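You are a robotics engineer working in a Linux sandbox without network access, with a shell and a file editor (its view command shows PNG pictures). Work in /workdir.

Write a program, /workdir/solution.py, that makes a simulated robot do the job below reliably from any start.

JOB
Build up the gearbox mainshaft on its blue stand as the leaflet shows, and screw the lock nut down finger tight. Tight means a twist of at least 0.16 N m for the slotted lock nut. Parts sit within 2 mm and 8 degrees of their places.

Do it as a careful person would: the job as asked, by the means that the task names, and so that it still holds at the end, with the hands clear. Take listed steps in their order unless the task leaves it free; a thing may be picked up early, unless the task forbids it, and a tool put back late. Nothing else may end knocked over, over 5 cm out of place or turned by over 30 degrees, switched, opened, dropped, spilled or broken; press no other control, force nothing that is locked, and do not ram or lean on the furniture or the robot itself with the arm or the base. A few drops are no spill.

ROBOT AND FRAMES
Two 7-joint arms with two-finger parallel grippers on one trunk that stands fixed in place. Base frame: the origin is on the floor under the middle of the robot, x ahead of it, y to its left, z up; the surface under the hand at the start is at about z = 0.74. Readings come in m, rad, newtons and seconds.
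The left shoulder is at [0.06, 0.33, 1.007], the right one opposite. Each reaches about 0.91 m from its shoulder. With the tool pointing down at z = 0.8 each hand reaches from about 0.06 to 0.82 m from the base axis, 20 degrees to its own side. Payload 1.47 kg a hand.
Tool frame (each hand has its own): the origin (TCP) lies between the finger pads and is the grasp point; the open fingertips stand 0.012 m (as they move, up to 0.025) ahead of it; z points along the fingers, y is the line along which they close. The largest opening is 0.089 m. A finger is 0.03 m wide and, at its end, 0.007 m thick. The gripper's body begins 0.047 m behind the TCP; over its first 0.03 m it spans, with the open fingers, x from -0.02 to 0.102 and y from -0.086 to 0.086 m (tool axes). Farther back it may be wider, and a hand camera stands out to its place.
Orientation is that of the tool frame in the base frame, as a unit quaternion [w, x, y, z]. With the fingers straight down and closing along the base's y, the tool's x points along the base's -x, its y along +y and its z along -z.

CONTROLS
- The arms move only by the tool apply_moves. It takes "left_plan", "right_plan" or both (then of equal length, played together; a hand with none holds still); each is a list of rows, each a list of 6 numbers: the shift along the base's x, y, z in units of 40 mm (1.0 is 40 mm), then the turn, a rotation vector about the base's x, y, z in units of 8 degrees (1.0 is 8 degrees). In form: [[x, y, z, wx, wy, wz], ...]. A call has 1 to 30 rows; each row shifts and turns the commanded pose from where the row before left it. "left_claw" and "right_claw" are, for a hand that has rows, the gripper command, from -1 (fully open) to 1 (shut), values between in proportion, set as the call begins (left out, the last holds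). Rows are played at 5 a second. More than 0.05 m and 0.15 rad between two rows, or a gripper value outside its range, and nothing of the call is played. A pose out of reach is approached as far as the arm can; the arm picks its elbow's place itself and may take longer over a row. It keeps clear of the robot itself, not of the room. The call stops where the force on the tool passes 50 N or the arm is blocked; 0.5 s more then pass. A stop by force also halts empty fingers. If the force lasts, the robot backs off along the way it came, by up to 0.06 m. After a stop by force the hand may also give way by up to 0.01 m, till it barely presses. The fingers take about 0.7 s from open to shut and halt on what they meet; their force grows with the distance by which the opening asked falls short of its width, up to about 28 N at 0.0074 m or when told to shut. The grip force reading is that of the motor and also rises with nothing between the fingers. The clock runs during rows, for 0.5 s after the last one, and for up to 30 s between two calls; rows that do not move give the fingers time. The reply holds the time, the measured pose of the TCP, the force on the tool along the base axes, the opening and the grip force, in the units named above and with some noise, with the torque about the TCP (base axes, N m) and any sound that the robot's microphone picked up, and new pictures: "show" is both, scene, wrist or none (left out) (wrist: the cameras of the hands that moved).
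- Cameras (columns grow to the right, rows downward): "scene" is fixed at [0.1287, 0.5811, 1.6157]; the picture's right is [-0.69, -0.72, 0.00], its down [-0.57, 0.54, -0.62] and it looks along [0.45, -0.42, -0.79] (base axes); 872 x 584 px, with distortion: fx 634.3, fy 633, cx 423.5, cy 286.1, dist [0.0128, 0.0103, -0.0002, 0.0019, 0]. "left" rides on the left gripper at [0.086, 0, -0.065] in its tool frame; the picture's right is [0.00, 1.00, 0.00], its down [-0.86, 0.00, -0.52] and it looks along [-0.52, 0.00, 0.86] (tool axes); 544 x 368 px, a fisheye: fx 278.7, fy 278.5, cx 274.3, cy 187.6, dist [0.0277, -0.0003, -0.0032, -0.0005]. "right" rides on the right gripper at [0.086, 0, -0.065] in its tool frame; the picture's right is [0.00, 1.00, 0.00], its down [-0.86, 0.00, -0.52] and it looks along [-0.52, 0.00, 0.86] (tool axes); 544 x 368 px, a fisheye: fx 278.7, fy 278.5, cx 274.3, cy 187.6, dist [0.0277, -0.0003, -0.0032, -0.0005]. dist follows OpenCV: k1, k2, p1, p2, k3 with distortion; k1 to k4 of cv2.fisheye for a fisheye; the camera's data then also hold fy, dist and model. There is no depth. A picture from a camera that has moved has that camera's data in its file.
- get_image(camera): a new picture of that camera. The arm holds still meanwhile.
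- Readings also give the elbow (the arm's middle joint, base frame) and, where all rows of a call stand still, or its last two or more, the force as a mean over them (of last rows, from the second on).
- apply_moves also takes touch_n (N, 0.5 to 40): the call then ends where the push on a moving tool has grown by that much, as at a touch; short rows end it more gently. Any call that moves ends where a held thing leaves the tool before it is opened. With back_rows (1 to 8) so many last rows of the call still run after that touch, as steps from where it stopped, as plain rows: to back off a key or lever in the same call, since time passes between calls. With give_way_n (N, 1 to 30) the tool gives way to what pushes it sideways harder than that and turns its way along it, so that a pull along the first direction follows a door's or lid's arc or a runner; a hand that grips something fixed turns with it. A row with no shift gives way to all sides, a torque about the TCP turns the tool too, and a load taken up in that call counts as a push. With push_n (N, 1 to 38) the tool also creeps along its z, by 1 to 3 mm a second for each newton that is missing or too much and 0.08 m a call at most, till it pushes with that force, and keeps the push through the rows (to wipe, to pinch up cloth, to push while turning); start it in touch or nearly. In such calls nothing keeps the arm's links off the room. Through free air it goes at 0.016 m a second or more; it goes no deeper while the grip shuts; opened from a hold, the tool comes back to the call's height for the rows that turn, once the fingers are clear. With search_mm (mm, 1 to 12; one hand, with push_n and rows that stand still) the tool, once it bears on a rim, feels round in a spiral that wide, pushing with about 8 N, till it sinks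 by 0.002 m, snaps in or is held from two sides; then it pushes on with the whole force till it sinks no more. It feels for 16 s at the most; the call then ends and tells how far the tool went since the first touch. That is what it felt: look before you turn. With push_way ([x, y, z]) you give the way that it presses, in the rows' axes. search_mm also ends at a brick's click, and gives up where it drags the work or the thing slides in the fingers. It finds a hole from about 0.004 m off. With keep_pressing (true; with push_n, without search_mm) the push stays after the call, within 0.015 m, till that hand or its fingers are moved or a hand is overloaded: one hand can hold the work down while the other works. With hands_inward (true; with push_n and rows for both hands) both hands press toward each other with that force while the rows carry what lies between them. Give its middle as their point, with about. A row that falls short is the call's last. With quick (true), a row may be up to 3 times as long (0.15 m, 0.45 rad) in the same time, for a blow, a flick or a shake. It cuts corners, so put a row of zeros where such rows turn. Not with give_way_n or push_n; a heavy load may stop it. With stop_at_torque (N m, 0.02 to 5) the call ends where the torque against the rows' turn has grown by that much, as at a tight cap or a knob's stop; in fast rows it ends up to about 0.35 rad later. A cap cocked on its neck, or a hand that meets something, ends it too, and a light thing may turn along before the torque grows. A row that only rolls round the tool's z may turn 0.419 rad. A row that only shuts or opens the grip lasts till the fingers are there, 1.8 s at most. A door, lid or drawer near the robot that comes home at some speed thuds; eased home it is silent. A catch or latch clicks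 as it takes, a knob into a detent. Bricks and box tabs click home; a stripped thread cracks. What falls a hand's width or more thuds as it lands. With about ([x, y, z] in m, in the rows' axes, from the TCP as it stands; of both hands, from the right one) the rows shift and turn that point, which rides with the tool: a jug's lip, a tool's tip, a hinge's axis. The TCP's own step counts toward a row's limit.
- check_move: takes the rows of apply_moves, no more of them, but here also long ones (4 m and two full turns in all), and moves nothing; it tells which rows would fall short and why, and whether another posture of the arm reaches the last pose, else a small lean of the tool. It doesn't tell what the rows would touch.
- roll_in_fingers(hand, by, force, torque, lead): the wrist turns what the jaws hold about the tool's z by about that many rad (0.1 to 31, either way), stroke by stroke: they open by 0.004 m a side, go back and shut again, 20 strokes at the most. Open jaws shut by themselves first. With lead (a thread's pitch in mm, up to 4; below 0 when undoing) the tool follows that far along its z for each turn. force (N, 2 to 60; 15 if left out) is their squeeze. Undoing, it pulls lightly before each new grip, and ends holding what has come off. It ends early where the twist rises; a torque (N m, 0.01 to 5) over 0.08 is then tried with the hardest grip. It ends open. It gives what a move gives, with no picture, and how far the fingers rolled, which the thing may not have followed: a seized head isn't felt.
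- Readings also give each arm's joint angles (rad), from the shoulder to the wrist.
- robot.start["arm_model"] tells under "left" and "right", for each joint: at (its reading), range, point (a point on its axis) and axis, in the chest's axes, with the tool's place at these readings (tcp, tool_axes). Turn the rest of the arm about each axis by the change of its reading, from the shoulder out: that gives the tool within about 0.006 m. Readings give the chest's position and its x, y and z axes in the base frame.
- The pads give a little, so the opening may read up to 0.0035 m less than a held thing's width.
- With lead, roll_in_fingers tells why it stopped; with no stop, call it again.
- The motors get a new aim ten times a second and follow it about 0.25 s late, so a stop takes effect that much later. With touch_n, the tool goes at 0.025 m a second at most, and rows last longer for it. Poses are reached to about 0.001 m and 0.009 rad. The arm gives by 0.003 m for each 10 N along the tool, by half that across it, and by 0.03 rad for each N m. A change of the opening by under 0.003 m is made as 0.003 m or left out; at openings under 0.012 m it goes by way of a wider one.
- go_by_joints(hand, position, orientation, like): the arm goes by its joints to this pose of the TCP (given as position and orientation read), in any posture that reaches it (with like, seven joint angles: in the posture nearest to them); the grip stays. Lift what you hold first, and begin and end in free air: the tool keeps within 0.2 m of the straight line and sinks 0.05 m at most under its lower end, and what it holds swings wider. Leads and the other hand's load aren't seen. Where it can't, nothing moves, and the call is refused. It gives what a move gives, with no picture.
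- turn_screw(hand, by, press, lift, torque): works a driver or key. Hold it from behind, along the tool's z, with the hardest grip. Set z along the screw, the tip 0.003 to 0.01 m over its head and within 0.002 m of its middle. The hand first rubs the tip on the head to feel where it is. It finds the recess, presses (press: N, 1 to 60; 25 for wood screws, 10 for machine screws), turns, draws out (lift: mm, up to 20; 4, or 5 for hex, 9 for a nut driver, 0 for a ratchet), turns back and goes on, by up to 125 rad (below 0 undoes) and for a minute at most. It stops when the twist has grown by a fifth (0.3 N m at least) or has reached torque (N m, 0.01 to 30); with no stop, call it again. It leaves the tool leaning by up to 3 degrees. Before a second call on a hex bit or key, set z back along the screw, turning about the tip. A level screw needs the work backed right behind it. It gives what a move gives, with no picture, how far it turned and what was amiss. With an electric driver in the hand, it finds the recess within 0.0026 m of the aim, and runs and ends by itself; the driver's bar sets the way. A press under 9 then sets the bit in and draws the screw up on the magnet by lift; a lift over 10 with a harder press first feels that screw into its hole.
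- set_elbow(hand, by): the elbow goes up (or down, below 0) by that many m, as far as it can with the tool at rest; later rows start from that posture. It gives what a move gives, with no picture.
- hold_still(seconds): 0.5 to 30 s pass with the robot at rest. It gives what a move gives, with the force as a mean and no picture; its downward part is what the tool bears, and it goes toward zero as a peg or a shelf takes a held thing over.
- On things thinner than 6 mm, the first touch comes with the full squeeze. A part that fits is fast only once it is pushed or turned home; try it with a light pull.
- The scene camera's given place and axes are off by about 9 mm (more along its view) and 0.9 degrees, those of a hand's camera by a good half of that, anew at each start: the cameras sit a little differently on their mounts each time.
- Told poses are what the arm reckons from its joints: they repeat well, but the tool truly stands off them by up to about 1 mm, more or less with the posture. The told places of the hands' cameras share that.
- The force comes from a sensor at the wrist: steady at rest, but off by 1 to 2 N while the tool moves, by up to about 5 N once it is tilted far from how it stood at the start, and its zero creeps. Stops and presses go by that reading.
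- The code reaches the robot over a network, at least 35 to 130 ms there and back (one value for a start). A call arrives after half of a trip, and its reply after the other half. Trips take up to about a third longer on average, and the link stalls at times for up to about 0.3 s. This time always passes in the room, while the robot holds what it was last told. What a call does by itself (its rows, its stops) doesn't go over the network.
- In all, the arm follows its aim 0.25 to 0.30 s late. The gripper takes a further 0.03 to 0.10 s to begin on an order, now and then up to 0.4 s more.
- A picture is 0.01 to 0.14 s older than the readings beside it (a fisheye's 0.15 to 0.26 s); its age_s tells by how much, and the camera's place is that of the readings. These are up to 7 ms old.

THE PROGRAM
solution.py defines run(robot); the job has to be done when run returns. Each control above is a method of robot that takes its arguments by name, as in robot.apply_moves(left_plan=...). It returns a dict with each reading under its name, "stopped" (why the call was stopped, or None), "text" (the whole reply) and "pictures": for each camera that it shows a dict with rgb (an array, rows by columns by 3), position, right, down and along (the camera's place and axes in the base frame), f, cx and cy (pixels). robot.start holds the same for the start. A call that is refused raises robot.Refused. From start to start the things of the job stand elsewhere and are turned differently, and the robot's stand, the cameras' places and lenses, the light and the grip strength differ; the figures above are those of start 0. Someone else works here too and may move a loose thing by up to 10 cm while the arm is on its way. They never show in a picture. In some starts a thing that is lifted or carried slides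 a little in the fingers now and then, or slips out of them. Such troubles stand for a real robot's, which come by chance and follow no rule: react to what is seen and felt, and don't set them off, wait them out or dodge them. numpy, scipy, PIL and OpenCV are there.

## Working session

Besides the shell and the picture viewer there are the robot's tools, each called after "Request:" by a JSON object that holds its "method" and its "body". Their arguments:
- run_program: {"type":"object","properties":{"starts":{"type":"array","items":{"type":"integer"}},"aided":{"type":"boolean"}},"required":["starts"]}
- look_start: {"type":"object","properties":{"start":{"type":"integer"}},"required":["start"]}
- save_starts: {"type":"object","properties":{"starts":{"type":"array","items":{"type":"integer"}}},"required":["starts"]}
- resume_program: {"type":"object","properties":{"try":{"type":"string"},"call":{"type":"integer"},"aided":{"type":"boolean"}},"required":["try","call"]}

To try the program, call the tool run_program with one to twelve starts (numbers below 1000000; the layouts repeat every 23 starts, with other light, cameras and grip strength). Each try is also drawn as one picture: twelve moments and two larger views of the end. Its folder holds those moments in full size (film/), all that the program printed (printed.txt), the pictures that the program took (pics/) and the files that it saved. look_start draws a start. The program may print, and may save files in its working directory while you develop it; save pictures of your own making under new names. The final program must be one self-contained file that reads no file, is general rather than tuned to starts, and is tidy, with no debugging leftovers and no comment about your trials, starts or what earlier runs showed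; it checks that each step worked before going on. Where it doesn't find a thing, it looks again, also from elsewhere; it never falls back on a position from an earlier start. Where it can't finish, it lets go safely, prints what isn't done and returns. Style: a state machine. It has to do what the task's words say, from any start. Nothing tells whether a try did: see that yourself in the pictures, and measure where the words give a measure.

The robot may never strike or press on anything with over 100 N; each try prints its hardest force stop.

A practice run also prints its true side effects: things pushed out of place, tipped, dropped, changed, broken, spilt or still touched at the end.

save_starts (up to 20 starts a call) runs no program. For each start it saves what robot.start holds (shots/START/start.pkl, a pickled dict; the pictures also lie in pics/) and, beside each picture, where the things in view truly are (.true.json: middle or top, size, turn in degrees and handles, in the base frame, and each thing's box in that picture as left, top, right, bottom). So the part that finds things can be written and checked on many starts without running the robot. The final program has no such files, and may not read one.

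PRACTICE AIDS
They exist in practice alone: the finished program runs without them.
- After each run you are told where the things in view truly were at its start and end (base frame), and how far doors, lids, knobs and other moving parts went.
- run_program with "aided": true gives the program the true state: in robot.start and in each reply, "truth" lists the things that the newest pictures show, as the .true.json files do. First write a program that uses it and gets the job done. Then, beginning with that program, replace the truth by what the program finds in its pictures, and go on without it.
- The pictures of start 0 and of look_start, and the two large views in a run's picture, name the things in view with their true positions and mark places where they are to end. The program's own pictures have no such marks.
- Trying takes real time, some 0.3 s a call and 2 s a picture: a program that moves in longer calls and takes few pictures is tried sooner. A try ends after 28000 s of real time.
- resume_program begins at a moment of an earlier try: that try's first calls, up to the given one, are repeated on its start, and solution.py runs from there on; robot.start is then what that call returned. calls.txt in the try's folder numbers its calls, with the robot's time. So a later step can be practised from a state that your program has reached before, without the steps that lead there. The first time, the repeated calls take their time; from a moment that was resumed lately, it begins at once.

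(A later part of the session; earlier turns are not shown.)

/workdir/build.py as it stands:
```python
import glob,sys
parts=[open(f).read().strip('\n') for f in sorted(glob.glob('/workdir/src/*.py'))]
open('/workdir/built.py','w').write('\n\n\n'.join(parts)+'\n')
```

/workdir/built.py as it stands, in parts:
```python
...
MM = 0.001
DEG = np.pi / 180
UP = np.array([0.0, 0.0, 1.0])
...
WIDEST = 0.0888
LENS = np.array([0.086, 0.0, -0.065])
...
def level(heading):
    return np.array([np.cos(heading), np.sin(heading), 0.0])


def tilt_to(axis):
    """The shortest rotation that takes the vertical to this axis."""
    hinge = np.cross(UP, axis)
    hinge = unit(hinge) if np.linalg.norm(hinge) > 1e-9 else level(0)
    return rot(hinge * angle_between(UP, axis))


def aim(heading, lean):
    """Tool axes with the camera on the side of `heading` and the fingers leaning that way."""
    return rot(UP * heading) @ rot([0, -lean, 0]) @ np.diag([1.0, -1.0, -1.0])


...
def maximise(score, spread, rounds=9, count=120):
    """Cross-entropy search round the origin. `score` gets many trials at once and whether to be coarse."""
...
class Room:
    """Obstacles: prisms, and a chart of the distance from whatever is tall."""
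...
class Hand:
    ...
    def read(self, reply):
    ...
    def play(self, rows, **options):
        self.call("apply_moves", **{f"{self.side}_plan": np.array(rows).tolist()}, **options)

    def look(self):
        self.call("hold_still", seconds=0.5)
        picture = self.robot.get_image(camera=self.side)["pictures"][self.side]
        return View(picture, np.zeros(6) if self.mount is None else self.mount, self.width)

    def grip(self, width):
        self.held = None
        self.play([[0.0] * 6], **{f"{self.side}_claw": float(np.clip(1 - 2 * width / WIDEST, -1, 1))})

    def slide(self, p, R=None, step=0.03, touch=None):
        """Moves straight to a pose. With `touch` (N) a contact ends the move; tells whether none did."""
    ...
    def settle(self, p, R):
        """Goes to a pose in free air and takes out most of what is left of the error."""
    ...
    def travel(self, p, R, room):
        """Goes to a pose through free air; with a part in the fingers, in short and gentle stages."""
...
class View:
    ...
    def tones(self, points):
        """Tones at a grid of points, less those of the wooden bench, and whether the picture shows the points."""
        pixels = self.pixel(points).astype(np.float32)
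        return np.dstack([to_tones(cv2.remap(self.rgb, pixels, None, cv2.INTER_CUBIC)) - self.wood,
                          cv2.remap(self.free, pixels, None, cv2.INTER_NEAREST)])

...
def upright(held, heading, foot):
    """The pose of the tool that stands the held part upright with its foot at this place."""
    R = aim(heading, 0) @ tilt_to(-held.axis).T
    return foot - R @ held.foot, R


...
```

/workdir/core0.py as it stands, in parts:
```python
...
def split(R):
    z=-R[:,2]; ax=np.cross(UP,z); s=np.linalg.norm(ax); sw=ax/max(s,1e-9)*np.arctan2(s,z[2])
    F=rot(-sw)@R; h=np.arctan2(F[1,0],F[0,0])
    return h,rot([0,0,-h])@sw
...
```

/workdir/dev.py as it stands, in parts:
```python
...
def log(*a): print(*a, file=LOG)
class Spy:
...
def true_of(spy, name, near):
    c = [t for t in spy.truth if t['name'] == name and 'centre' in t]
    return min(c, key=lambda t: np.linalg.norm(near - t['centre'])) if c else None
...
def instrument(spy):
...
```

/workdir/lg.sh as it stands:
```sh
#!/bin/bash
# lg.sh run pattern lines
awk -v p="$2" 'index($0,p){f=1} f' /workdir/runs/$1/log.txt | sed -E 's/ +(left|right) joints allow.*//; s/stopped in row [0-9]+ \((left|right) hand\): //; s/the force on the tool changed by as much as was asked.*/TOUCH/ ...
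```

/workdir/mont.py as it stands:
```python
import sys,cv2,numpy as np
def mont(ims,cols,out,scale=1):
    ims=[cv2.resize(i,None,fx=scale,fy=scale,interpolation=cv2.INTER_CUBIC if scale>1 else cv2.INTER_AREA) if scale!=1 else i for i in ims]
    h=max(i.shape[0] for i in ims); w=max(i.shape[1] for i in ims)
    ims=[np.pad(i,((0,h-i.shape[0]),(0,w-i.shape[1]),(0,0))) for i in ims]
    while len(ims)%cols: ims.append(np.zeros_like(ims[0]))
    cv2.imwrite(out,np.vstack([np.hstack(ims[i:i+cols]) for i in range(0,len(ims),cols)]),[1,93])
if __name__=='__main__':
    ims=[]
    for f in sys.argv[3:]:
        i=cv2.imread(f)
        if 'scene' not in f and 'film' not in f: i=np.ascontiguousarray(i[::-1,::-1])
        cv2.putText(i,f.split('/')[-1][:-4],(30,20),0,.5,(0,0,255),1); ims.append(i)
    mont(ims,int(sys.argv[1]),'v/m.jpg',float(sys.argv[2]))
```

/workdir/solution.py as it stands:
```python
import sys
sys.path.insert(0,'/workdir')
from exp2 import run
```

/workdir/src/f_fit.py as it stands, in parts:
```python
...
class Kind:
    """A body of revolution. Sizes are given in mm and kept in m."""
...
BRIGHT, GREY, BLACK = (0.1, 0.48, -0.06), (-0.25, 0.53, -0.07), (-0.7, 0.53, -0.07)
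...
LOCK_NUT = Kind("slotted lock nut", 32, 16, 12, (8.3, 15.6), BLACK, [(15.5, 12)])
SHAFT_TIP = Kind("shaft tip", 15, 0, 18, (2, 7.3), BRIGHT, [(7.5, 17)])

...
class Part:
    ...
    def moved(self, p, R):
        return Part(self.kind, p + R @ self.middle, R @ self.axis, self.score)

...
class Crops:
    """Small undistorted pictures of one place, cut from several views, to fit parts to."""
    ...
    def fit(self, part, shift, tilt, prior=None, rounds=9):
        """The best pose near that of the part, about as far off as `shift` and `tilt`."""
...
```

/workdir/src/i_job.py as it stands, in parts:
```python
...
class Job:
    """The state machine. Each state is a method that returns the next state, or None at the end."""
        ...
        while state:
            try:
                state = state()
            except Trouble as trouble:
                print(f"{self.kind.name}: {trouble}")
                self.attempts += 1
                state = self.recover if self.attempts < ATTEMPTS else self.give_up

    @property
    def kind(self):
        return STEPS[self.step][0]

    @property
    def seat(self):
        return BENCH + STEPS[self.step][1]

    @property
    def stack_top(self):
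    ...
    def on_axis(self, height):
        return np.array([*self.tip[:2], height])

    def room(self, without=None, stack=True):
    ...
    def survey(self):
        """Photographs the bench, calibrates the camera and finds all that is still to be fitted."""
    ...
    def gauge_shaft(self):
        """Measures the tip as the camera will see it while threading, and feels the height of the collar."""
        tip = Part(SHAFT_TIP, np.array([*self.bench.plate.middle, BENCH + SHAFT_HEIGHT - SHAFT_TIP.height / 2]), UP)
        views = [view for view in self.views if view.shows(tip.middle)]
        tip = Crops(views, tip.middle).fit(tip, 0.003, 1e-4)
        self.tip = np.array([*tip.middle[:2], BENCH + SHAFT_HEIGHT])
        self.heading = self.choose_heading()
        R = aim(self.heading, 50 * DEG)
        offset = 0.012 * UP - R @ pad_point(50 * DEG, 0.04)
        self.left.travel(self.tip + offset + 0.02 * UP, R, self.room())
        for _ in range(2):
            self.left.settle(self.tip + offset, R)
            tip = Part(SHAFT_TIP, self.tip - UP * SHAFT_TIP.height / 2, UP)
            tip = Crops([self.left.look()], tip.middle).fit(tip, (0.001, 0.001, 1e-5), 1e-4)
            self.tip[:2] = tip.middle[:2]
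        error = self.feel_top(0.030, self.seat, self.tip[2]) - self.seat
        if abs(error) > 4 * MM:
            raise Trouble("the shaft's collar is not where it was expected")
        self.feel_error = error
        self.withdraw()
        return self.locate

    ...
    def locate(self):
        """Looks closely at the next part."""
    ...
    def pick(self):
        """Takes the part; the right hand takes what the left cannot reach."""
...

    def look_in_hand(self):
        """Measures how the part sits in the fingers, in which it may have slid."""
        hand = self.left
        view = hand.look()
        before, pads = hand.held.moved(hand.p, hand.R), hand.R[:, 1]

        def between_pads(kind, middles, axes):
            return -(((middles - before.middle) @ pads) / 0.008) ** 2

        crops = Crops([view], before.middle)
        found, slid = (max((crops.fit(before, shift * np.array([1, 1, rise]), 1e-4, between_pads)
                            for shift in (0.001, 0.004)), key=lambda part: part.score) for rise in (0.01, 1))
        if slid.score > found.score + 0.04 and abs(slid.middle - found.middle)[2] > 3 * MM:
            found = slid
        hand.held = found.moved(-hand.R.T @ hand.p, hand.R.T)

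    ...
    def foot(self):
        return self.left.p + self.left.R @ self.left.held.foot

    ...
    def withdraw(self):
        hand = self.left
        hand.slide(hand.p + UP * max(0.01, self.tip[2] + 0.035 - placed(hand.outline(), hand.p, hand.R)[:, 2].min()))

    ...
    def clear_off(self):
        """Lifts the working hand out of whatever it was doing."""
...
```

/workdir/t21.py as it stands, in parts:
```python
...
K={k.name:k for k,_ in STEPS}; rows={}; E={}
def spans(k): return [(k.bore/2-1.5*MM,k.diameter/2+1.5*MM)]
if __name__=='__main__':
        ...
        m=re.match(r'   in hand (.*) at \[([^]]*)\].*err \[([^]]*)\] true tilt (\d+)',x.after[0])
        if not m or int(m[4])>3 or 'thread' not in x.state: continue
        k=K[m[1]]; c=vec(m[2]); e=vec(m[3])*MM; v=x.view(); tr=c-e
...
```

View /workdir/v/m.jpg

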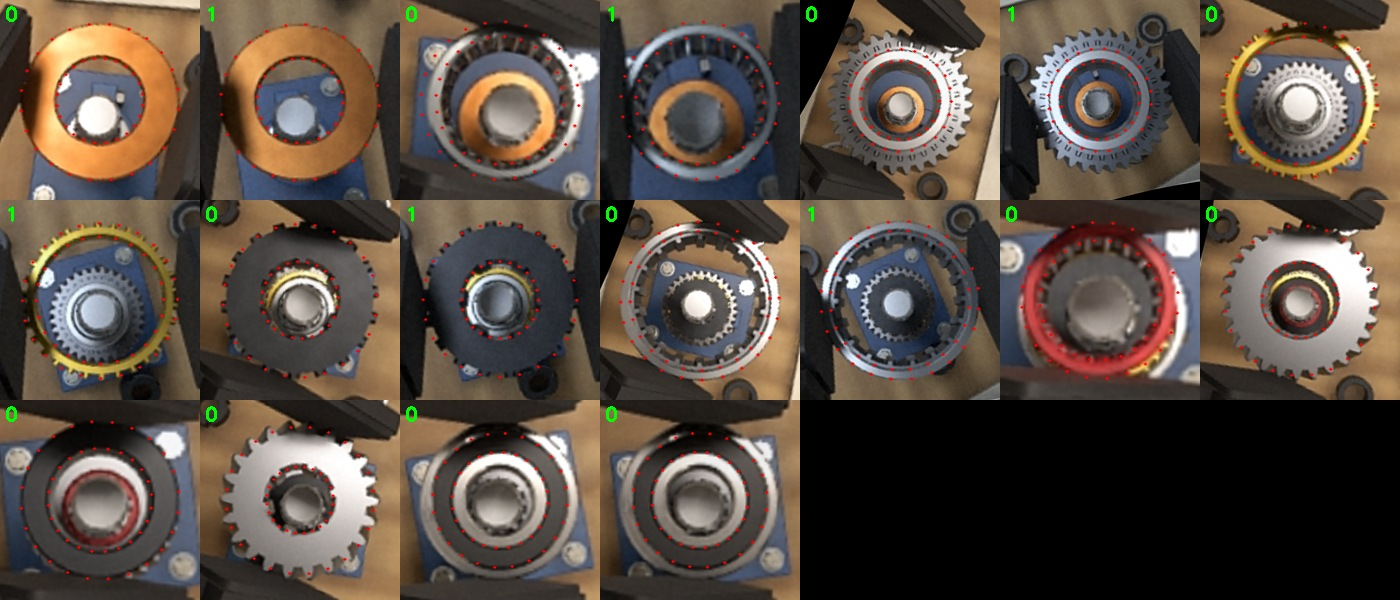

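```bash
cd /workdir; sed -i "s/ or 'thread' not in x.state//; s/k.bore\/2-1.5\*MM,k.diameter\/2+1.5\*MM/k.bore\/2-1*MM,k.diameter\/2+1.2*MM/" t21.py; OMP_NUM_THREADS=1 python3 t21.py | tail -11
python3 - <<'E'
s=open('src/f_fit.py').read()
s=s.replace('SHAFT_TIP = Kind("shaft tip", 15, 0, 18, (2, 7.3), BRIGHT, [(7.5, 17)])','SHAFT_TIP = Kind("shaft tip", 13.5, 12, 18, (2, 6.4), BRIGHT, [(7.5, 17)])')
s+='''

def centred(view, part, reach):
    """The part, shifted in its own plane to where the edges of its top face are the most concentric."""
    kind, cell = part.kind, 0.25 * MM
    across, half = tilt_to(part.axis)[:, :2].T, int((kind.diameter / 2 + 4 * reach) / cell)
    cells = np.moveaxis(np.indices((2 * half + 1, 2 * half + 1)), 0, -1) - half
    face = view.tones(part.middle + part.axis * kind.height / 2 + cell * cells @ across)
    dx, dy = np.gradient(cv2.GaussianBlur(face[..., :3] * np.float32([1, 1.3, 2]), (0, 0), 1.2), axis=(0, 1))
    slopes = np.dstack([(dx * dx).sum(2), 2 * (dx * dy).sum(2), (dy * dy).sum(2), face[..., 3]])
    c, s = np.float32([level(turn)[:2] for turn in np.arange(96) * np.pi / 48]).T
    radii = np.arange(kind.bore / 2 - MM, kind.diameter / 2 + 1.2 * MM, cell)[:, None]

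    def score(trials, _):
        x, y = (np.float32(half + (trials[:, k, None, None] + radii * way) / cell).reshape(-1, len(way))
                for k, way in enumerate((c, s)))
        xx, xy, yy, shown = np.moveaxis(cv2.remap(slopes, y, x, cv2.INTER_LINEAR), -1, 0)
        edge = np.sqrt(np.maximum(xx * c * c + xy * c * s + yy * s * s, 0))
        rings = (edge / (edge + 0.05) * shown).sum(1) / (shown.sum(1) + 8)
        return (rings.reshape(len(trials), -1) ** 3).mean(1)

    return part.moved(maximise(score, [reach, reach], 7, 60)[1] @ across, np.eye(3))
'''
open('src/f_fit.py','w').write(s)
s=open('src/i_job.py').read()
a=s.index("    def look_in_hand(self):"); b=s.index("    @property\n    def foot(self):")
s=s[:a]+'''    def look_in_hand(self):
        """Measures how the part sits in the fingers, in which it may have slid."""
        hand = self.left
        view = hand.look()
        before, pads = hand.held.moved(hand.p, hand.R), hand.R[:, 1]

        def between_pads(kind, middles, axes):
            return -(((middles - before.middle) @ pads) / 0.008) ** 2

        crops = Crops([view], before.middle)
        found = max((crops.fit(before, (shift, shift, 1e-5), 1e-4, between_pads) for shift in (0.001, 0.004)),
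                    key=lambda part: part.score)
        hand.held = centred(view, found, MM).moved(-hand.R.T @ hand.p, hand.R.T)

'''+s[b:]
s=s.replace('''            tip = Crops([self.left.look()], tip.middle).fit(tip, (0.001, 0.001, 1e-5), 1e-4)
            self.tip[:2] = tip.middle[:2]
''','''            self.tip[:2] = centred(self.left.look(), tip, 1.5 * MM).middle[:2]
''')
open('src/i_job.py','w').write(s)
E
python3 build.py
cat > exp3.py <<'E'
import os
from dev import *
def run(robot):
    spy=Spy(robot); instrument(spy); s=int(os.getcwd().split('start')[-1]); v=s%4
    J=Job(spy); h=J.left; J.survey(); J.gauge_shaft()
    def true(tag):
        h.look(); t=true_of(spy,J.kind.name,J.tip)
        say(tag,'TRUE',t and (((np.array(t['centre'])-J.on_axis(J.seat+J.kind.height/2))*1e3).round(1),'tilt',t['tilt'],'yaw',t['yaw']))
    def say(*a): log('>>',*a)
    def st(tag): say(tag,'foot',((J.foot-J.on_axis(J.seat))*1e3).round(1),'F',h.force,bool(h.stopped))
    if v==0:
        h.grip(WIDEST)
        for z in (.905,.86):
            R=aim(J.heading,50*DEG); eye=J.on_axis(z)-level(J.heading)*.075+UP*.035
            R=aim(J.heading,85*DEG); eye=J.on_axis(z+.03)-level(J.heading)*.10
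            h.travel(eye-R@LENS+UP*.1-level(J.heading)*.0,R,Room([])); h.slide(eye-R@LENS,R,touch=5); h.look(); h.slide(h.p+.1*UP)
    rnd=np.random.default_rng(s)
    for step in (11,12):
        J.step=step; say('PART',J.kind.name,'variant',v)
        try:
            J.locate(); assert J.pick()==J.thread
            h.travel(*upright(h.held,J.heading,J.tip+0.035*UP),J.room())
            h.settle(*upright(h.held,J.heading,J.tip+0.008*UP)); J.look_in_hand()
            for k in range(14 if step==11 else 0):
                off=np.array([*rnd.normal(0,.0005,2),0])*(k>1)
                h.settle(*upright(h.held,J.heading,J.tip+off+0.002*UP)); a=((J.foot-J.tip)*1e3).round(1)[:2]
                h.slide(h.p+UP*(J.seat-J.foot[2]),step=.002,touch=3); st(f'from {a}')
                h.slide(h.p+UP*(J.tip[2]+.003-J.foot[2]),step=.004)
                if J.foot[2]<J.tip[2]: st('STUCK'); h.slide(h.p+UP*.01,step=.004)
            J.look_in_hand()
            h.settle(*upright(h.held,J.heading,J.tip+0.002*UP)); h.slide(h.p+UP*(J.seat-J.foot[2]),step=.002,touch=3); st('last')
            if step==11:
                for k in range(12):
                    if J.foot[2]<J.seat+.001: break
                    h.play([[0,0,0,0,0,(-1)**k*.5]]*8,push_n=(5,8,8,12)[v],push_way=[0,0,-1],about=(J.foot-h.p).tolist(),**({'give_way_n':1} if v>1 else {})); st('twist')
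            true('end'); h.grip(h.width+.005); true('released'); h.grip(h.width+.012); J.withdraw()
        except Trouble as e:
            say('TROUBLE',e); J.clear_off(); h.grip(WIDEST)
E
sed -i 's/exp2/exp3/' solution.py
```

```text
bronze thrust washer [[0.2, 0.5], [0.1, 0.1]]
large needle bearing [[0.7, -0.1], [0.0, -0.7]]
large gear [[-0.3, -0.2], [0.0, -0.2]]
brass synchro ring [[-0.3, 0.4], [0.2, 0.2]]
splined hub [[-0.7, 0.5], [-0.7, -0.1], [-0.0, -0.7], [-0.4, 0.2], [-0.2, -0.6], [0.7, 0.6], [0.5, 0.2], [-0.2, -0.4], [0.0, -0.2], [0.1, -0.9], [0.0, 0.3], [-0.2, 0.0], [-0.4, 0.5]]
grooved sleeve [[-0.1, 0.3], [-0.8, -0.4], [-0.6, -0.4], [-0.7, 0.5], [0.1, 0.6], [0.3, -0.1], [0.2, 0.1], [-0.1, -0.2], [0.2, -0.9], [0.3, -0.5], [-0.2, 0.1], [-0.6, -0.3]]
small needle bearing [[-0.4, -0.3]]
medium gear [[-0.0, -0.1]]
black spacer [[-0.7, 0.4]]
small gear [[-0.4, 0.2], [-0.2, -0.2], [0.1, -0.0], [0.2, 0.1], [-0.4, -0.0], [0.2, -0.4], [-0.3, -0.0], [-0.6, -0.3], [-0.1, 0.8]]
ball bearing [[-0.5, -0.6], [0.2, -0.0], [0.1, -0.3], [0.0, -0.3], [0.1, 0.6], [0.2, 0.8], [-0.0, 0.6], [-0.4, 0.5], [-0.2, 0.8], [0.5, -0.1], [0.8, -0.2], [0.0, 0.3], [-0.5, -0.3], [0.4, -0.7], [-0.4, -0.4], [-0.2, -0.2]]
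```

Request:
{"method": "run_program", "body": {"starts": [8,1,2,3], "aided": true}}

```text
start 8: the program ran to its end; ended at 297 s after 217 calls; force stops 0; side effects: none; picture: runs/022_start8/film.png
truly, at the start (base frame, m): bronze thrust washer middle [0.66, 0.032, 0.759], turned -90.0 degrees; large needle bearing middle [0.334, 0.13, 0.753], turned -88.0 degrees; large gear middle [0.438, 0.497, 0.753], turned 130.0 degrees; brass synchro ring middle [0.743, 0.122, 0.761], turned -90.0 degrees; splined hub middle [0.663, 0.554, 0.756], turned -175.0 degrees; grooved sleeve middle [0.546, 0.251, 0.75], turned 39.0 degrees; brass synchro ring middle [0.743, 0.032, 0.761], turned -90.0 degrees; small needle bearing middle [0.41, 0.196, 0.752], turned 162.0 degrees; medium gear middle [0.439, 0.366, 0.752], turned -11.0 degrees; black spacer middle [0.787, -0.049, 0.747], turned 11.0 degrees; small gear middle [0.769, 0.259, 0.749], turned 7.0 degrees; ball bearing middle [0.427, 0.278, 0.746], turned 10.0 degrees; steel washer middle [0.525, 0.032, 0.759], turned -90.0 degrees; slotted lock nut middle [0.725, 0.349, 0.746], turned 90.0 degrees
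truly, at the end (base frame, m): bronze thrust washer middle [0.66, 0.032, 0.759], turned -90.0 degrees; large needle bearing middle [0.334, 0.13, 0.753], turned -88.0 degrees; large gear middle [0.438, 0.497, 0.753], turned 130.0 degrees; brass synchro ring middle [0.743, 0.122, 0.761], turned -90.0 degrees; splined hub middle [0.663, 0.554, 0.756], turned -175.0 degrees; grooved sleeve middle [0.546, 0.251, 0.75], turned 39.0 degrees; brass synchro ring middle [0.743, 0.032, 0.761], turned -90.0 degrees; small needle bearing middle [0.41, 0.196, 0.752], turned 162.0 degrees; medium gear middle [0.356, 0.412, 0.752], turned -12.0 degrees; black spacer middle [0.787, -0.049, 0.747], turned 11.0 degrees; small gear middle [0.769, 0.259, 0.749], turned 7.0 degrees; ball bearing middle [0.64, 0.277, 0.911], turned 24.0 degrees; steel washer middle [0.64, 0.279, 0.919], turned -44.0 degrees; slotted lock nut middle [0.725, 0.349, 0.746], turned 90.0 degrees; parts board middle [0.635, 0.077, 0.751], turned -90.0 degrees; parts board middle [0.657, 0.497, 0.751], turned -93.0 degrees

start 1: the program ran to its end; ended at 284 s after 209 calls; force stops 0; side effects: none; picture: runs/022_start1/film.png
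truly, at the start (base frame, m): bronze thrust washer middle [0.609, -0.153, 0.759], turned -99.0 degrees; large needle bearing middle [0.582, 0.005, 0.757], turned 49.0 degrees; large gear middle [0.56, 0.412, 0.761], turned -24.0 degrees; brass synchro ring middle [0.706, -0.078, 0.761], turned -99.0 degrees; splined hub middle [0.526, 0.162, 0.748], turned -155.0 degrees; grooved sleeve middle [0.466, 0.313, 0.758], turned 26.0 degrees; brass synchro ring middle [0.691, -0.167, 0.761], turned -99.0 degrees; small needle bearing middle [0.752, 0.109, 0.752], turned -143.0 degrees; medium gear middle [0.588, 0.282, 0.76], turned 49.0 degrees; black spacer middle [0.711, 0.048, 0.747], turned -92.0 degrees; small gear middle [0.859, 0.371, 0.749], turned -23.0 degrees; ball bearing middle [0.545, 0.074, 0.746], turned -122.0 degrees; steel washer middle [0.476, -0.131, 0.759], turned -99.0 degrees; slotted lock nut middle [0.624, 0.193, 0.751], turned 17.0 degrees
truly, at the end (base frame, m): bronze thrust washer middle [0.609, -0.153, 0.759], turned -99.0 degrees; large needle bearing middle [0.582, 0.005, 0.757], turned 49.0 degrees; large gear middle [0.56, 0.412, 0.761], turned -24.0 degrees; brass synchro ring middle [0.706, -0.078, 0.761], turned -99.0 degrees; splined hub middle [0.526, 0.162, 0.748], turned -155.0 degrees; grooved sleeve middle [0.466, 0.313, 0.758], turned 26.0 degrees; brass synchro ring middle [0.691, -0.167, 0.761], turned -99.0 degrees; small needle bearing middle [0.752, 0.109, 0.752], turned -143.0 degrees; medium gear middle [0.588, 0.282, 0.76], turned 49.0 degrees; black spacer middle [0.711, 0.048, 0.747], turned -92.0 degrees; small gear middle [0.859, 0.371, 0.749], turned -23.0 degrees; ball bearing middle [0.64, 0.127, 0.907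], turned -154.0 degrees; steel washer middle [0.64, 0.128, 0.914], turned -59.0 degrees; slotted lock nut middle [0.624, 0.193, 0.751], turned 17.0 degrees; leaflet middle [0.887, 0.109, 0.873], turned -89.0 degrees; parts board middle [0.611, 0.345, 0.751], turned -84.0 degrees

start 2: the program ran to its end; ended at 170 s after 120 calls; force stops 0; side effects: none; picture: runs/022_start2/film.png
truly, at the start (base frame, m): bronze thrust washer middle [0.617, -0.1, 0.759], turned -100.0 degrees; large needle bearing middle [0.738, 0.16, 0.753], turned -77.0 degrees; large gear middle [0.671, 0.454, 0.761], turned 103.0 degrees; brass synchro ring middle [0.714, -0.026, 0.761], turned -100.0 degrees; splined hub middle [0.526, 0.179, 0.748], turned -88.0 degrees; grooved sleeve middle [0.472, 0.344, 0.756], turned 165.0 degrees; brass synchro ring middle [0.698, -0.115, 0.761], turned -100.0 degrees; small needle bearing middle [0.658, 0.019, 0.76], turned 146.0 degrees; medium gear middle [0.367, 0.38, 0.752], turned 93.0 degrees; black spacer middle [0.616, -0.164, 0.752], turned -1.0 degrees; small gear middle [0.771, 0.469, 0.757], turned -38.0 degrees; ball bearing middle [0.436, 0.143, 0.746], turned -37.0 degrees; steel washer middle [0.484, -0.076, 0.759], turned -100.0 degrees; slotted lock nut middle [0.63, 0.245, 0.746], turned 18.0 degrees
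truly, at the end (base frame, m): bronze thrust washer middle [0.617, -0.1, 0.759], turned -100.0 degrees; large needle bearing middle [0.738, 0.16, 0.753], turned -77.0 degrees; large gear middle [0.671, 0.454, 0.761], turned 103.0 degrees; brass synchro ring middle [0.714, -0.026, 0.761], turned -100.0 degrees; splined hub middle [0.526, 0.179, 0.748], turned -88.0 degrees; grooved sleeve middle [0.472, 0.344, 0.756], turned 165.0 degrees; brass synchro ring middle [0.698, -0.115, 0.761], turned -100.0 degrees; small needle bearing middle [0.658, 0.019, 0.76], turned 146.0 degrees; medium gear middle [0.367, 0.38, 0.752], turned 93.0 degrees; black spacer middle [0.616, -0.164, 0.752], turned -1.0 degrees; small gear middle [0.771, 0.469, 0.757], turned -38.0 degrees; ball bearing middle [0.454, 0.128, 0.746], turned -39.0 degrees; steel washer middle [0.64, 0.177, 0.898], turned -66.0 degrees; slotted lock nut middle [0.63, 0.245, 0.746], turned 18.0 degrees; parts board middle [0.635, 0.377, 0.751], turned -90.0 degrees; leaflet middle [0.914, 0.166, 0.873], turned -88.0 degrees

start 3: the program ran to its end; ended at 128 s after 76 calls; force stops 0; side effects: none; picture: runs/022_start3/film.png
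truly, at the start (base frame, m): bronze thrust washer middle [0.66, -0.068, 0.759], turned -90.0 degrees; large needle bearing middle [0.416, 0.133, 0.753], turned 128.0 degrees; large gear middle [0.768, 0.474, 0.759], turned 97.0 degrees; brass synchro ring middle [0.743, 0.022, 0.761], turned -90.0 degrees; splined hub middle [0.491, 0.194, 0.748], turned 95.0 degrees; grooved sleeve middle [0.735, 0.204, 0.75], turned 113.0 degrees; brass synchro ring middle [0.743, -0.068, 0.761], turned -90.0 degrees; small needle bearing middle [0.552, 0.198, 0.752], turned 170.0 degrees; medium gear middle [0.587, 0.548, 0.752], turned 172.0 degrees; black spacer middle [0.702, -0.161, 0.747], turned -108.0 degrees; small gear middle [0.472, 0.268, 0.756], turned 150.0 degrees; ball bearing middle [0.585, -0.104, 0.754], turned -2.0 degrees; steel washer middle [0.525, -0.068, 0.759], turned -90.0 degrees; slotted lock nut middle [0.615, 0.348, 0.754], turned -170.0 degrees
truly, at the end (base frame, m): bronze thrust washer middle [0.66, -0.068, 0.759], turned -90.0 degrees; large needle bearing middle [0.416, 0.133, 0.753], turned 128.0 degrees; brass synchro ring middle [0.743, 0.022, 0.761], turned -90.0 degrees; splined hub middle [0.491, 0.194, 0.748], turned 95.0 degrees; grooved sleeve middle [0.735, 0.204, 0.75], turned 113.0 degrees; brass synchro ring middle [0.743, -0.068, 0.761], turned -90.0 degrees; small needle bearing middle [0.552, 0.198, 0.752], turned 170.0 degrees; medium gear middle [0.587, 0.548, 0.752], turned 172.0 degrees; black spacer middle [0.702, -0.161, 0.747], turned -108.0 degrees; small gear middle [0.472, 0.268, 0.756], turned 150.0 degrees; ball bearing middle [0.585, -0.104, 0.754], turned -2.0 degrees; steel washer middle [0.525, -0.068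, 0.759], turned -90.0 degrees; slotted lock nut middle [0.615, 0.348, 0.754], turned -170.0 degrees; parts board middle [0.635, -0.023, 0.751], turned -90.0 degrees; yellow hose plug middle [0.656, -0.317, 0.747], turned -90.0 degrees; yellow hose middle [0.558, -0.343, 0.743]
```

```bash
cd /workdir; for s in 8 1 2 3; do echo S$s; grep -h '^>>\|^!!' runs/022_start$s/log.txt | tr -s ' ' | cut -c3-110; done; ./lg.sh 022_start3 'PART ball' 30 150;  ./lg.sh 022_start2 'PART ball' 60 150 | grep -B6 -m1 '!!'; python3 - <<'E'
import cv2,glob
from mont import mont
fs=sorted(glob.glob('runs/022_start8/pics/*left.png'))
mont([cv2.resize(cv2.imread(f)[::-1,::-1][:,172:372].copy(),None,fx=3,fy=3,interpolation=cv2.INTER_CUBIC) for f in fs[16:18]],2,'v/m.jpg')
E
```

```text
S8
 PART ball bearing variant 0
 from [ 0. -0.3] foot [ 0.1 -0.1 28.9] F [ 0.1 -1.5 0. ] True
 from [ 0.4 -0.3] foot [ 0.3 0. 28.6] F [ 0.3 -1.5 -0.1] True
 from [-0.9 -0.1] foot [-0.9 0.2 28.5] F [ 0.3 -1.6 -0.2] True
 from [-0.5 0.7] foot [-0. 0.6 28.7] F [ 0.3 -1.3 -0.2] True
 from [0.7 0.7] foot [ 0.1 0.6 28.6] F [ 0.2 -1.2 -0.5] True
 from [0.3 0.4] foot [ 0.5 0.5 28.7] F [ 0.2 -1.4 -0.2] True
 from [0.4 0.5] foot [ 0.5 0.3 28.7] F [ 0.1 -1.7 -0.1] True
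 from [-0.8 0.4] foot [-0.7 0.5 28.7] F [-0.1 -1.7 -0.5] True
 from [0. 1.2] foot [-0.6 0.5 28.7] F [ 0.1 -1.5 -0.3] True
 from [-0.5 -0.3] foot [-0.3 -0.4 28.7] F [ 0. -1.3 -0.3] True
 from [-0.2 0.2] foot [-0.3 0.3 28.5] F [ 0. -1.5 -0.3] True
 from [-0.8 -0.5] foot [-0.6 -0.5 28.8] F [ 0. -1.4 -0.1] True
 from [0.3 0.4] foot [-0. 0.5 28.8] F [ 0.2 -1.5 0. ] True
 from [0. 0.2] foot [ 0. 0. 28.7] F [ 0.1 -1.5 -0.2] True
 last foot [-0. 0.3 28.7] F [ 0.1 -1.3 -0.1] True
 twist foot [ 0.2 -0.2 27.1] F [-0.5 -0.6 3.4] False
 twist foot [ 0. -0.3 26.5] F [-1. -0.9 3.1] False
 twist foot [-0.3 -0.3 25.9] F [ 0.3 -1.1 3.4] False
 twist foot [-0.1 -0.2 25. ] F [-1.7 -1. 4.1] False
 twist foot [-0.4 -0.1 24.4] F [ 0.4 -1. 3.8] False
 twist foot [-0.2 -0.4 24. ] F [-2.4 -1.2 4.5] False
 twist foot [-0.5 -0.4 23.1] F [-0.4 -1.2 4.7] False
 twist foot [-0.2 -0.4 22.5] F [-1.4 -1.5 4.7] False
 twist foot [-0.2 -0.4 21.7] F [ 0.9 -1. 2.6] False
 twist foot [-0.1 -0.4 21.2] F [-0.3 -1.4 3. ] False
 twist foot [-0.5 -0.3 20.7] F [ 0.7 -1.4 2.5] False
 twist foot [-0.1 -0.2 20. ] F [-0.7 -1.7 4.4] False
 end TRUE (array([ 0.4, -0.4, 20. ]), 'tilt', 0, 'yaw', 24.0)
 released TRUE (array([ 0.4, -0.4, 20. ]), 'tilt', 0, 'yaw', 24.0)
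 PART steel washer variant 0
 last foot [ 0.3 -0.2 24. ] F [ 0.2 -1.1 -0.2] True
 end TRUE (array([ 0.4, 1.6, 24. ]), 'tilt', 0, 'yaw', -44.0)
 released TRUE (array([ 0.4, 1.6, 21. ]), 'tilt', 0, 'yaw', -44.0)
S1
 PART ball bearing variant 1
 from [-0. -0.5] foot [ 0.1 -0.1 28. ] F [-0.4 0.3 0.3] True
 from [ 0.7 -0.1] foot [ 0.6 -0.2 28.2] F [-0.5 0.1 -0.1] True
 from [0.1 0.1] foot [ 0.2 0.4 27.9] F [-0.3 0. 0.5] True
 from [-0.1 0.4] foot [-0.2 0.2 28.1] F [-0.2 0.1 0.6] True
 from [0.5 0.1] foot [ 1. -0.3 27.9] F [-0.1 -0.2 0.5] True
 from [0.1 0.5] foot [ 0.2 0.8 28.2] F [0. 0.1 0.3] True
 from [-0.7 -0.4] foot [-0.4 -0.4 28.3] F [0.1 0. 0. ] True
 from [-0.4 -0.1] foot [-0.2 0.6 28.2] F [0.1 0.3 0.4] True
 from [-0.3 0.6] foot [ 0. 0.4 28.1] F [0. 0.3 0. ] True
 from [-0.3 -0. ] foot [-0.2 0.3 28. ] F [-0.1 0.2 0.1] True
 from [-0.3 -0.2] foot [ 0.1 0. 28.2] F [-0.3 0.2 0.4] True
 from [0.7 0.4] foot [ 0.9 0.5 28. ] F [ 0.2 -0.2 0.3] True
 from [-1.5 -0.9] foot [-1. -0.4 28. ] F [0.2 0. 0.3] True
 from [-0.2 0.4] foot [-0.3 -0.6 27.8] F [ 0.2 -0.2 0.3] True
 last foot [ 0.1 0.3 28.2] F [ 0.2 -0.3 0.2] True
 twist foot [ 0.4 0. 26.3] F [-1.4 0.2 5.9] False
 twist foot [ 0.2 -0.2 25.3] F [-1.3 -0.1 7.6] False
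 twist foot [ 0.2 -0.5 24.4] F [-2. 0.5 6.5] False
 twist foot [ 0. -0.3 23.2] F [-3.2 0.6 7.7] False
 twist foot [ 0.2 -0.1 22.1] F [-1.7 0.7 6.2] False
 twist foot [ 0.4 -0.3 21.1] F [-2.5 0.6 6.4] False
 twist foot [ 0.2 -0.2 20.1] F [-0.7 0. 5.6] False
 twist foot [-0. -0.4 19. ] F [-3. 0.7 6.8] False
 twist foot [ 0.2 -0. 17.7] F [-1.1 0. 5.9] False
 twist foot [ 0.2 -0.2 16.7] F [-2.8 0.8 6.6] False
 twist foot [ 0.4 -0. 15.9] F [-1.2 0.2 5.6] False
 twist foot [ 0. -0.5 15. ] F [-4.4 0.4 9.1] False
 end TRUE (array([ 0.3, -0.6, 15. ]), 'tilt', 0, 'yaw', -154.0)
 released TRUE (array([ 0.3, -0.6, 15. ]), 'tilt', 0, 'yaw', -154.0)
 PART steel washer variant 1
 last foot [-0. -0.1 19.2] F [ 0.2 -0.4 0.5] True
 end TRUE (array([ 0.3, -0.6, 19. ]), 'tilt', 0, 'yaw', -59.0)
 released TRUE (array([ 0.3, 0.4, 16. ]), 'tilt', 0, 'yaw', -59.0)
S2
 PART ball bearing variant 2
 TROUBLE the ball bearing slipped out of the fingers
 PART steel washer variant 2
 last foot [ 0.1 -0.2 17.4] F [0. 0.4 0. ] True
 end TRUE (array([-0.4, -0.6, 18. ]), 'tilt', 0, 'yaw', -75.0)
 released TRUE (array([-0.4, -0.6, 0. ]), 'tilt', 3, 'yaw', -66.0)
S3
 PART ball bearing variant 3
 locate: the camera cannot get near it
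 TROUBLE the camera cannot get near it
 PART steel washer variant 3
 measure: it is not where it was seen
 locate: it is not where it was seen
 TROUBLE it is not where it was seen
>> PART ball bearing variant 3
== locate step 11 ball bearing attempts 0 t=108 cpu=56 real=167
  #59 t=110.0 {'left_claw': -1.0, 'd': [0.0, 0.0, 0.0], 'n': 1} -> p=[0.6423 0.1933 0.9757] w=0.0888 F=[-0.2 -0.1 -0.3] T=[-0.03  0.01  0.02] 
  #60 t=111.3 l go_by_ {} -> p=[0.6421 0.1936 1.0046] w=0.0888 F=[-0.2 -0.2 -0.2] T=[-0.01  0.01  0.02] 
  #61 t=113.6 l go_by_ {} -> p=[ 0.6719 -0.0759  0.8807] w=0.0888 F=[-0.1 -0.2 -0.3] T=[0.   0.01 0.  ] 
  #62 t=115.2 l go_by_ {} -> p=[ 0.503  -0.3758  0.8233] w=0.0888 F=[-0.1  0.1 -0.3] T=[-0.01  0.    0.  ] 
  #63 t=116.8 l go_by_ {} -> p=[ 0.5019 -0.379   0.824 ] w=0.0888 F=[ 0.  -0.2 -0.2] T=[0.   0.01 0.  ] 
  #64 t=117.9 l hold_s {'seconds': 0.5} -> p=[ 0.5018 -0.3788  0.8236] w=0.0888 F=[ 0.  -0.1 -0.2] T=[ 0.    0.01 -0.01] 
  #65 image left (pic 16)
!! locate: the camera cannot get near it
>> TROUBLE the camera cannot get near it
  #66 t=119.2 {'left_claw': -1.0, 'd': [0.0, 0.0, 0.0], 'n': 1} -> p=[ 0.5018 -0.3788  0.8236] w=0.0888 F=[-0.2 -0.1 -0.2] T=[ 0.   -0.01  0.01] 
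  #67 t=120.1 {'left_claw': -1.0, 'd': [0.0, 0.0, 0.0], 'n': 1} -> p=[ 0.5018 -0.3788  0.8236] w=0.0888 F=[ 0.  -0.2 -0.2] T=[ 0.01  0.02 -0.01] 
>> PART steel washer variant 3
== locate step 12 steel washer attempts 0 t=120 cpu=57 real=175
  #68 t=120.9 {'left_claw': -1.0, 'd': [0.0, 0.0, 0.0], 'n': 1} -> p=[ 0.5018 -0.3788  0.8236] w=0.0888 F=[-0.1 -0.1 -0.1] T=[0.01 0.   0.  ] 
  #69 t=122.6 l go_by_ {} -> p=[ 0.669  -0.0489  0.8283] w=0.0888 F=[ 0.2  0.3 -0.3] T=[-0.02  0.03 -0.01] 
  #70 t=123.7 l hold_s {'seconds': 0.5} -> p=[ 0.6693 -0.049   0.8285] w=0.0888 F=[ 0.  -0.2  0. ] T=[0.03 0.   0.01] 
  #71 image left (pic 17)
  #72 t=125.3 l go_by_ {} -> p=[ 0.5458 -0.0802  0.8538] w=0.0888 F=[ 0.  -0.2 -0.3] T=[0.03 0.02 0.  ] 
  #73 t=126.4 l hold_s {'seconds': 0.5} -> p=[ 0.5465 -0.0796  0.8537] w=0.0888 F=[ 0.  -0.2  0.1] T=[0.03 0.01 0.01] 
  #74 image left (pic 18)
!! measure: it is not where it was seen
!! locate: it is not where it was seen
>> TROUBLE it is not where it was seen
  #75 t=127.4 {'left_claw': -1.0, 'd': [0.0, 0.0, 0.0], 'n': 1} -> p=[ 0.5465 -0.0796  0.8538] w=0.0888 F=[ 0.  -0.1  0. ] T=[0.02 0.01 0.01] 
  #76 t=128.3 {'left_claw': -1.0, 'd': [0.0, 0.0, 0.0], 'n': 1} -> p=[ 0.5465 -0.0796  0.8537] w=0.0888 F=[ 0.1 -0.2  0. ] T=[0.03 0.02 0.01] 
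```

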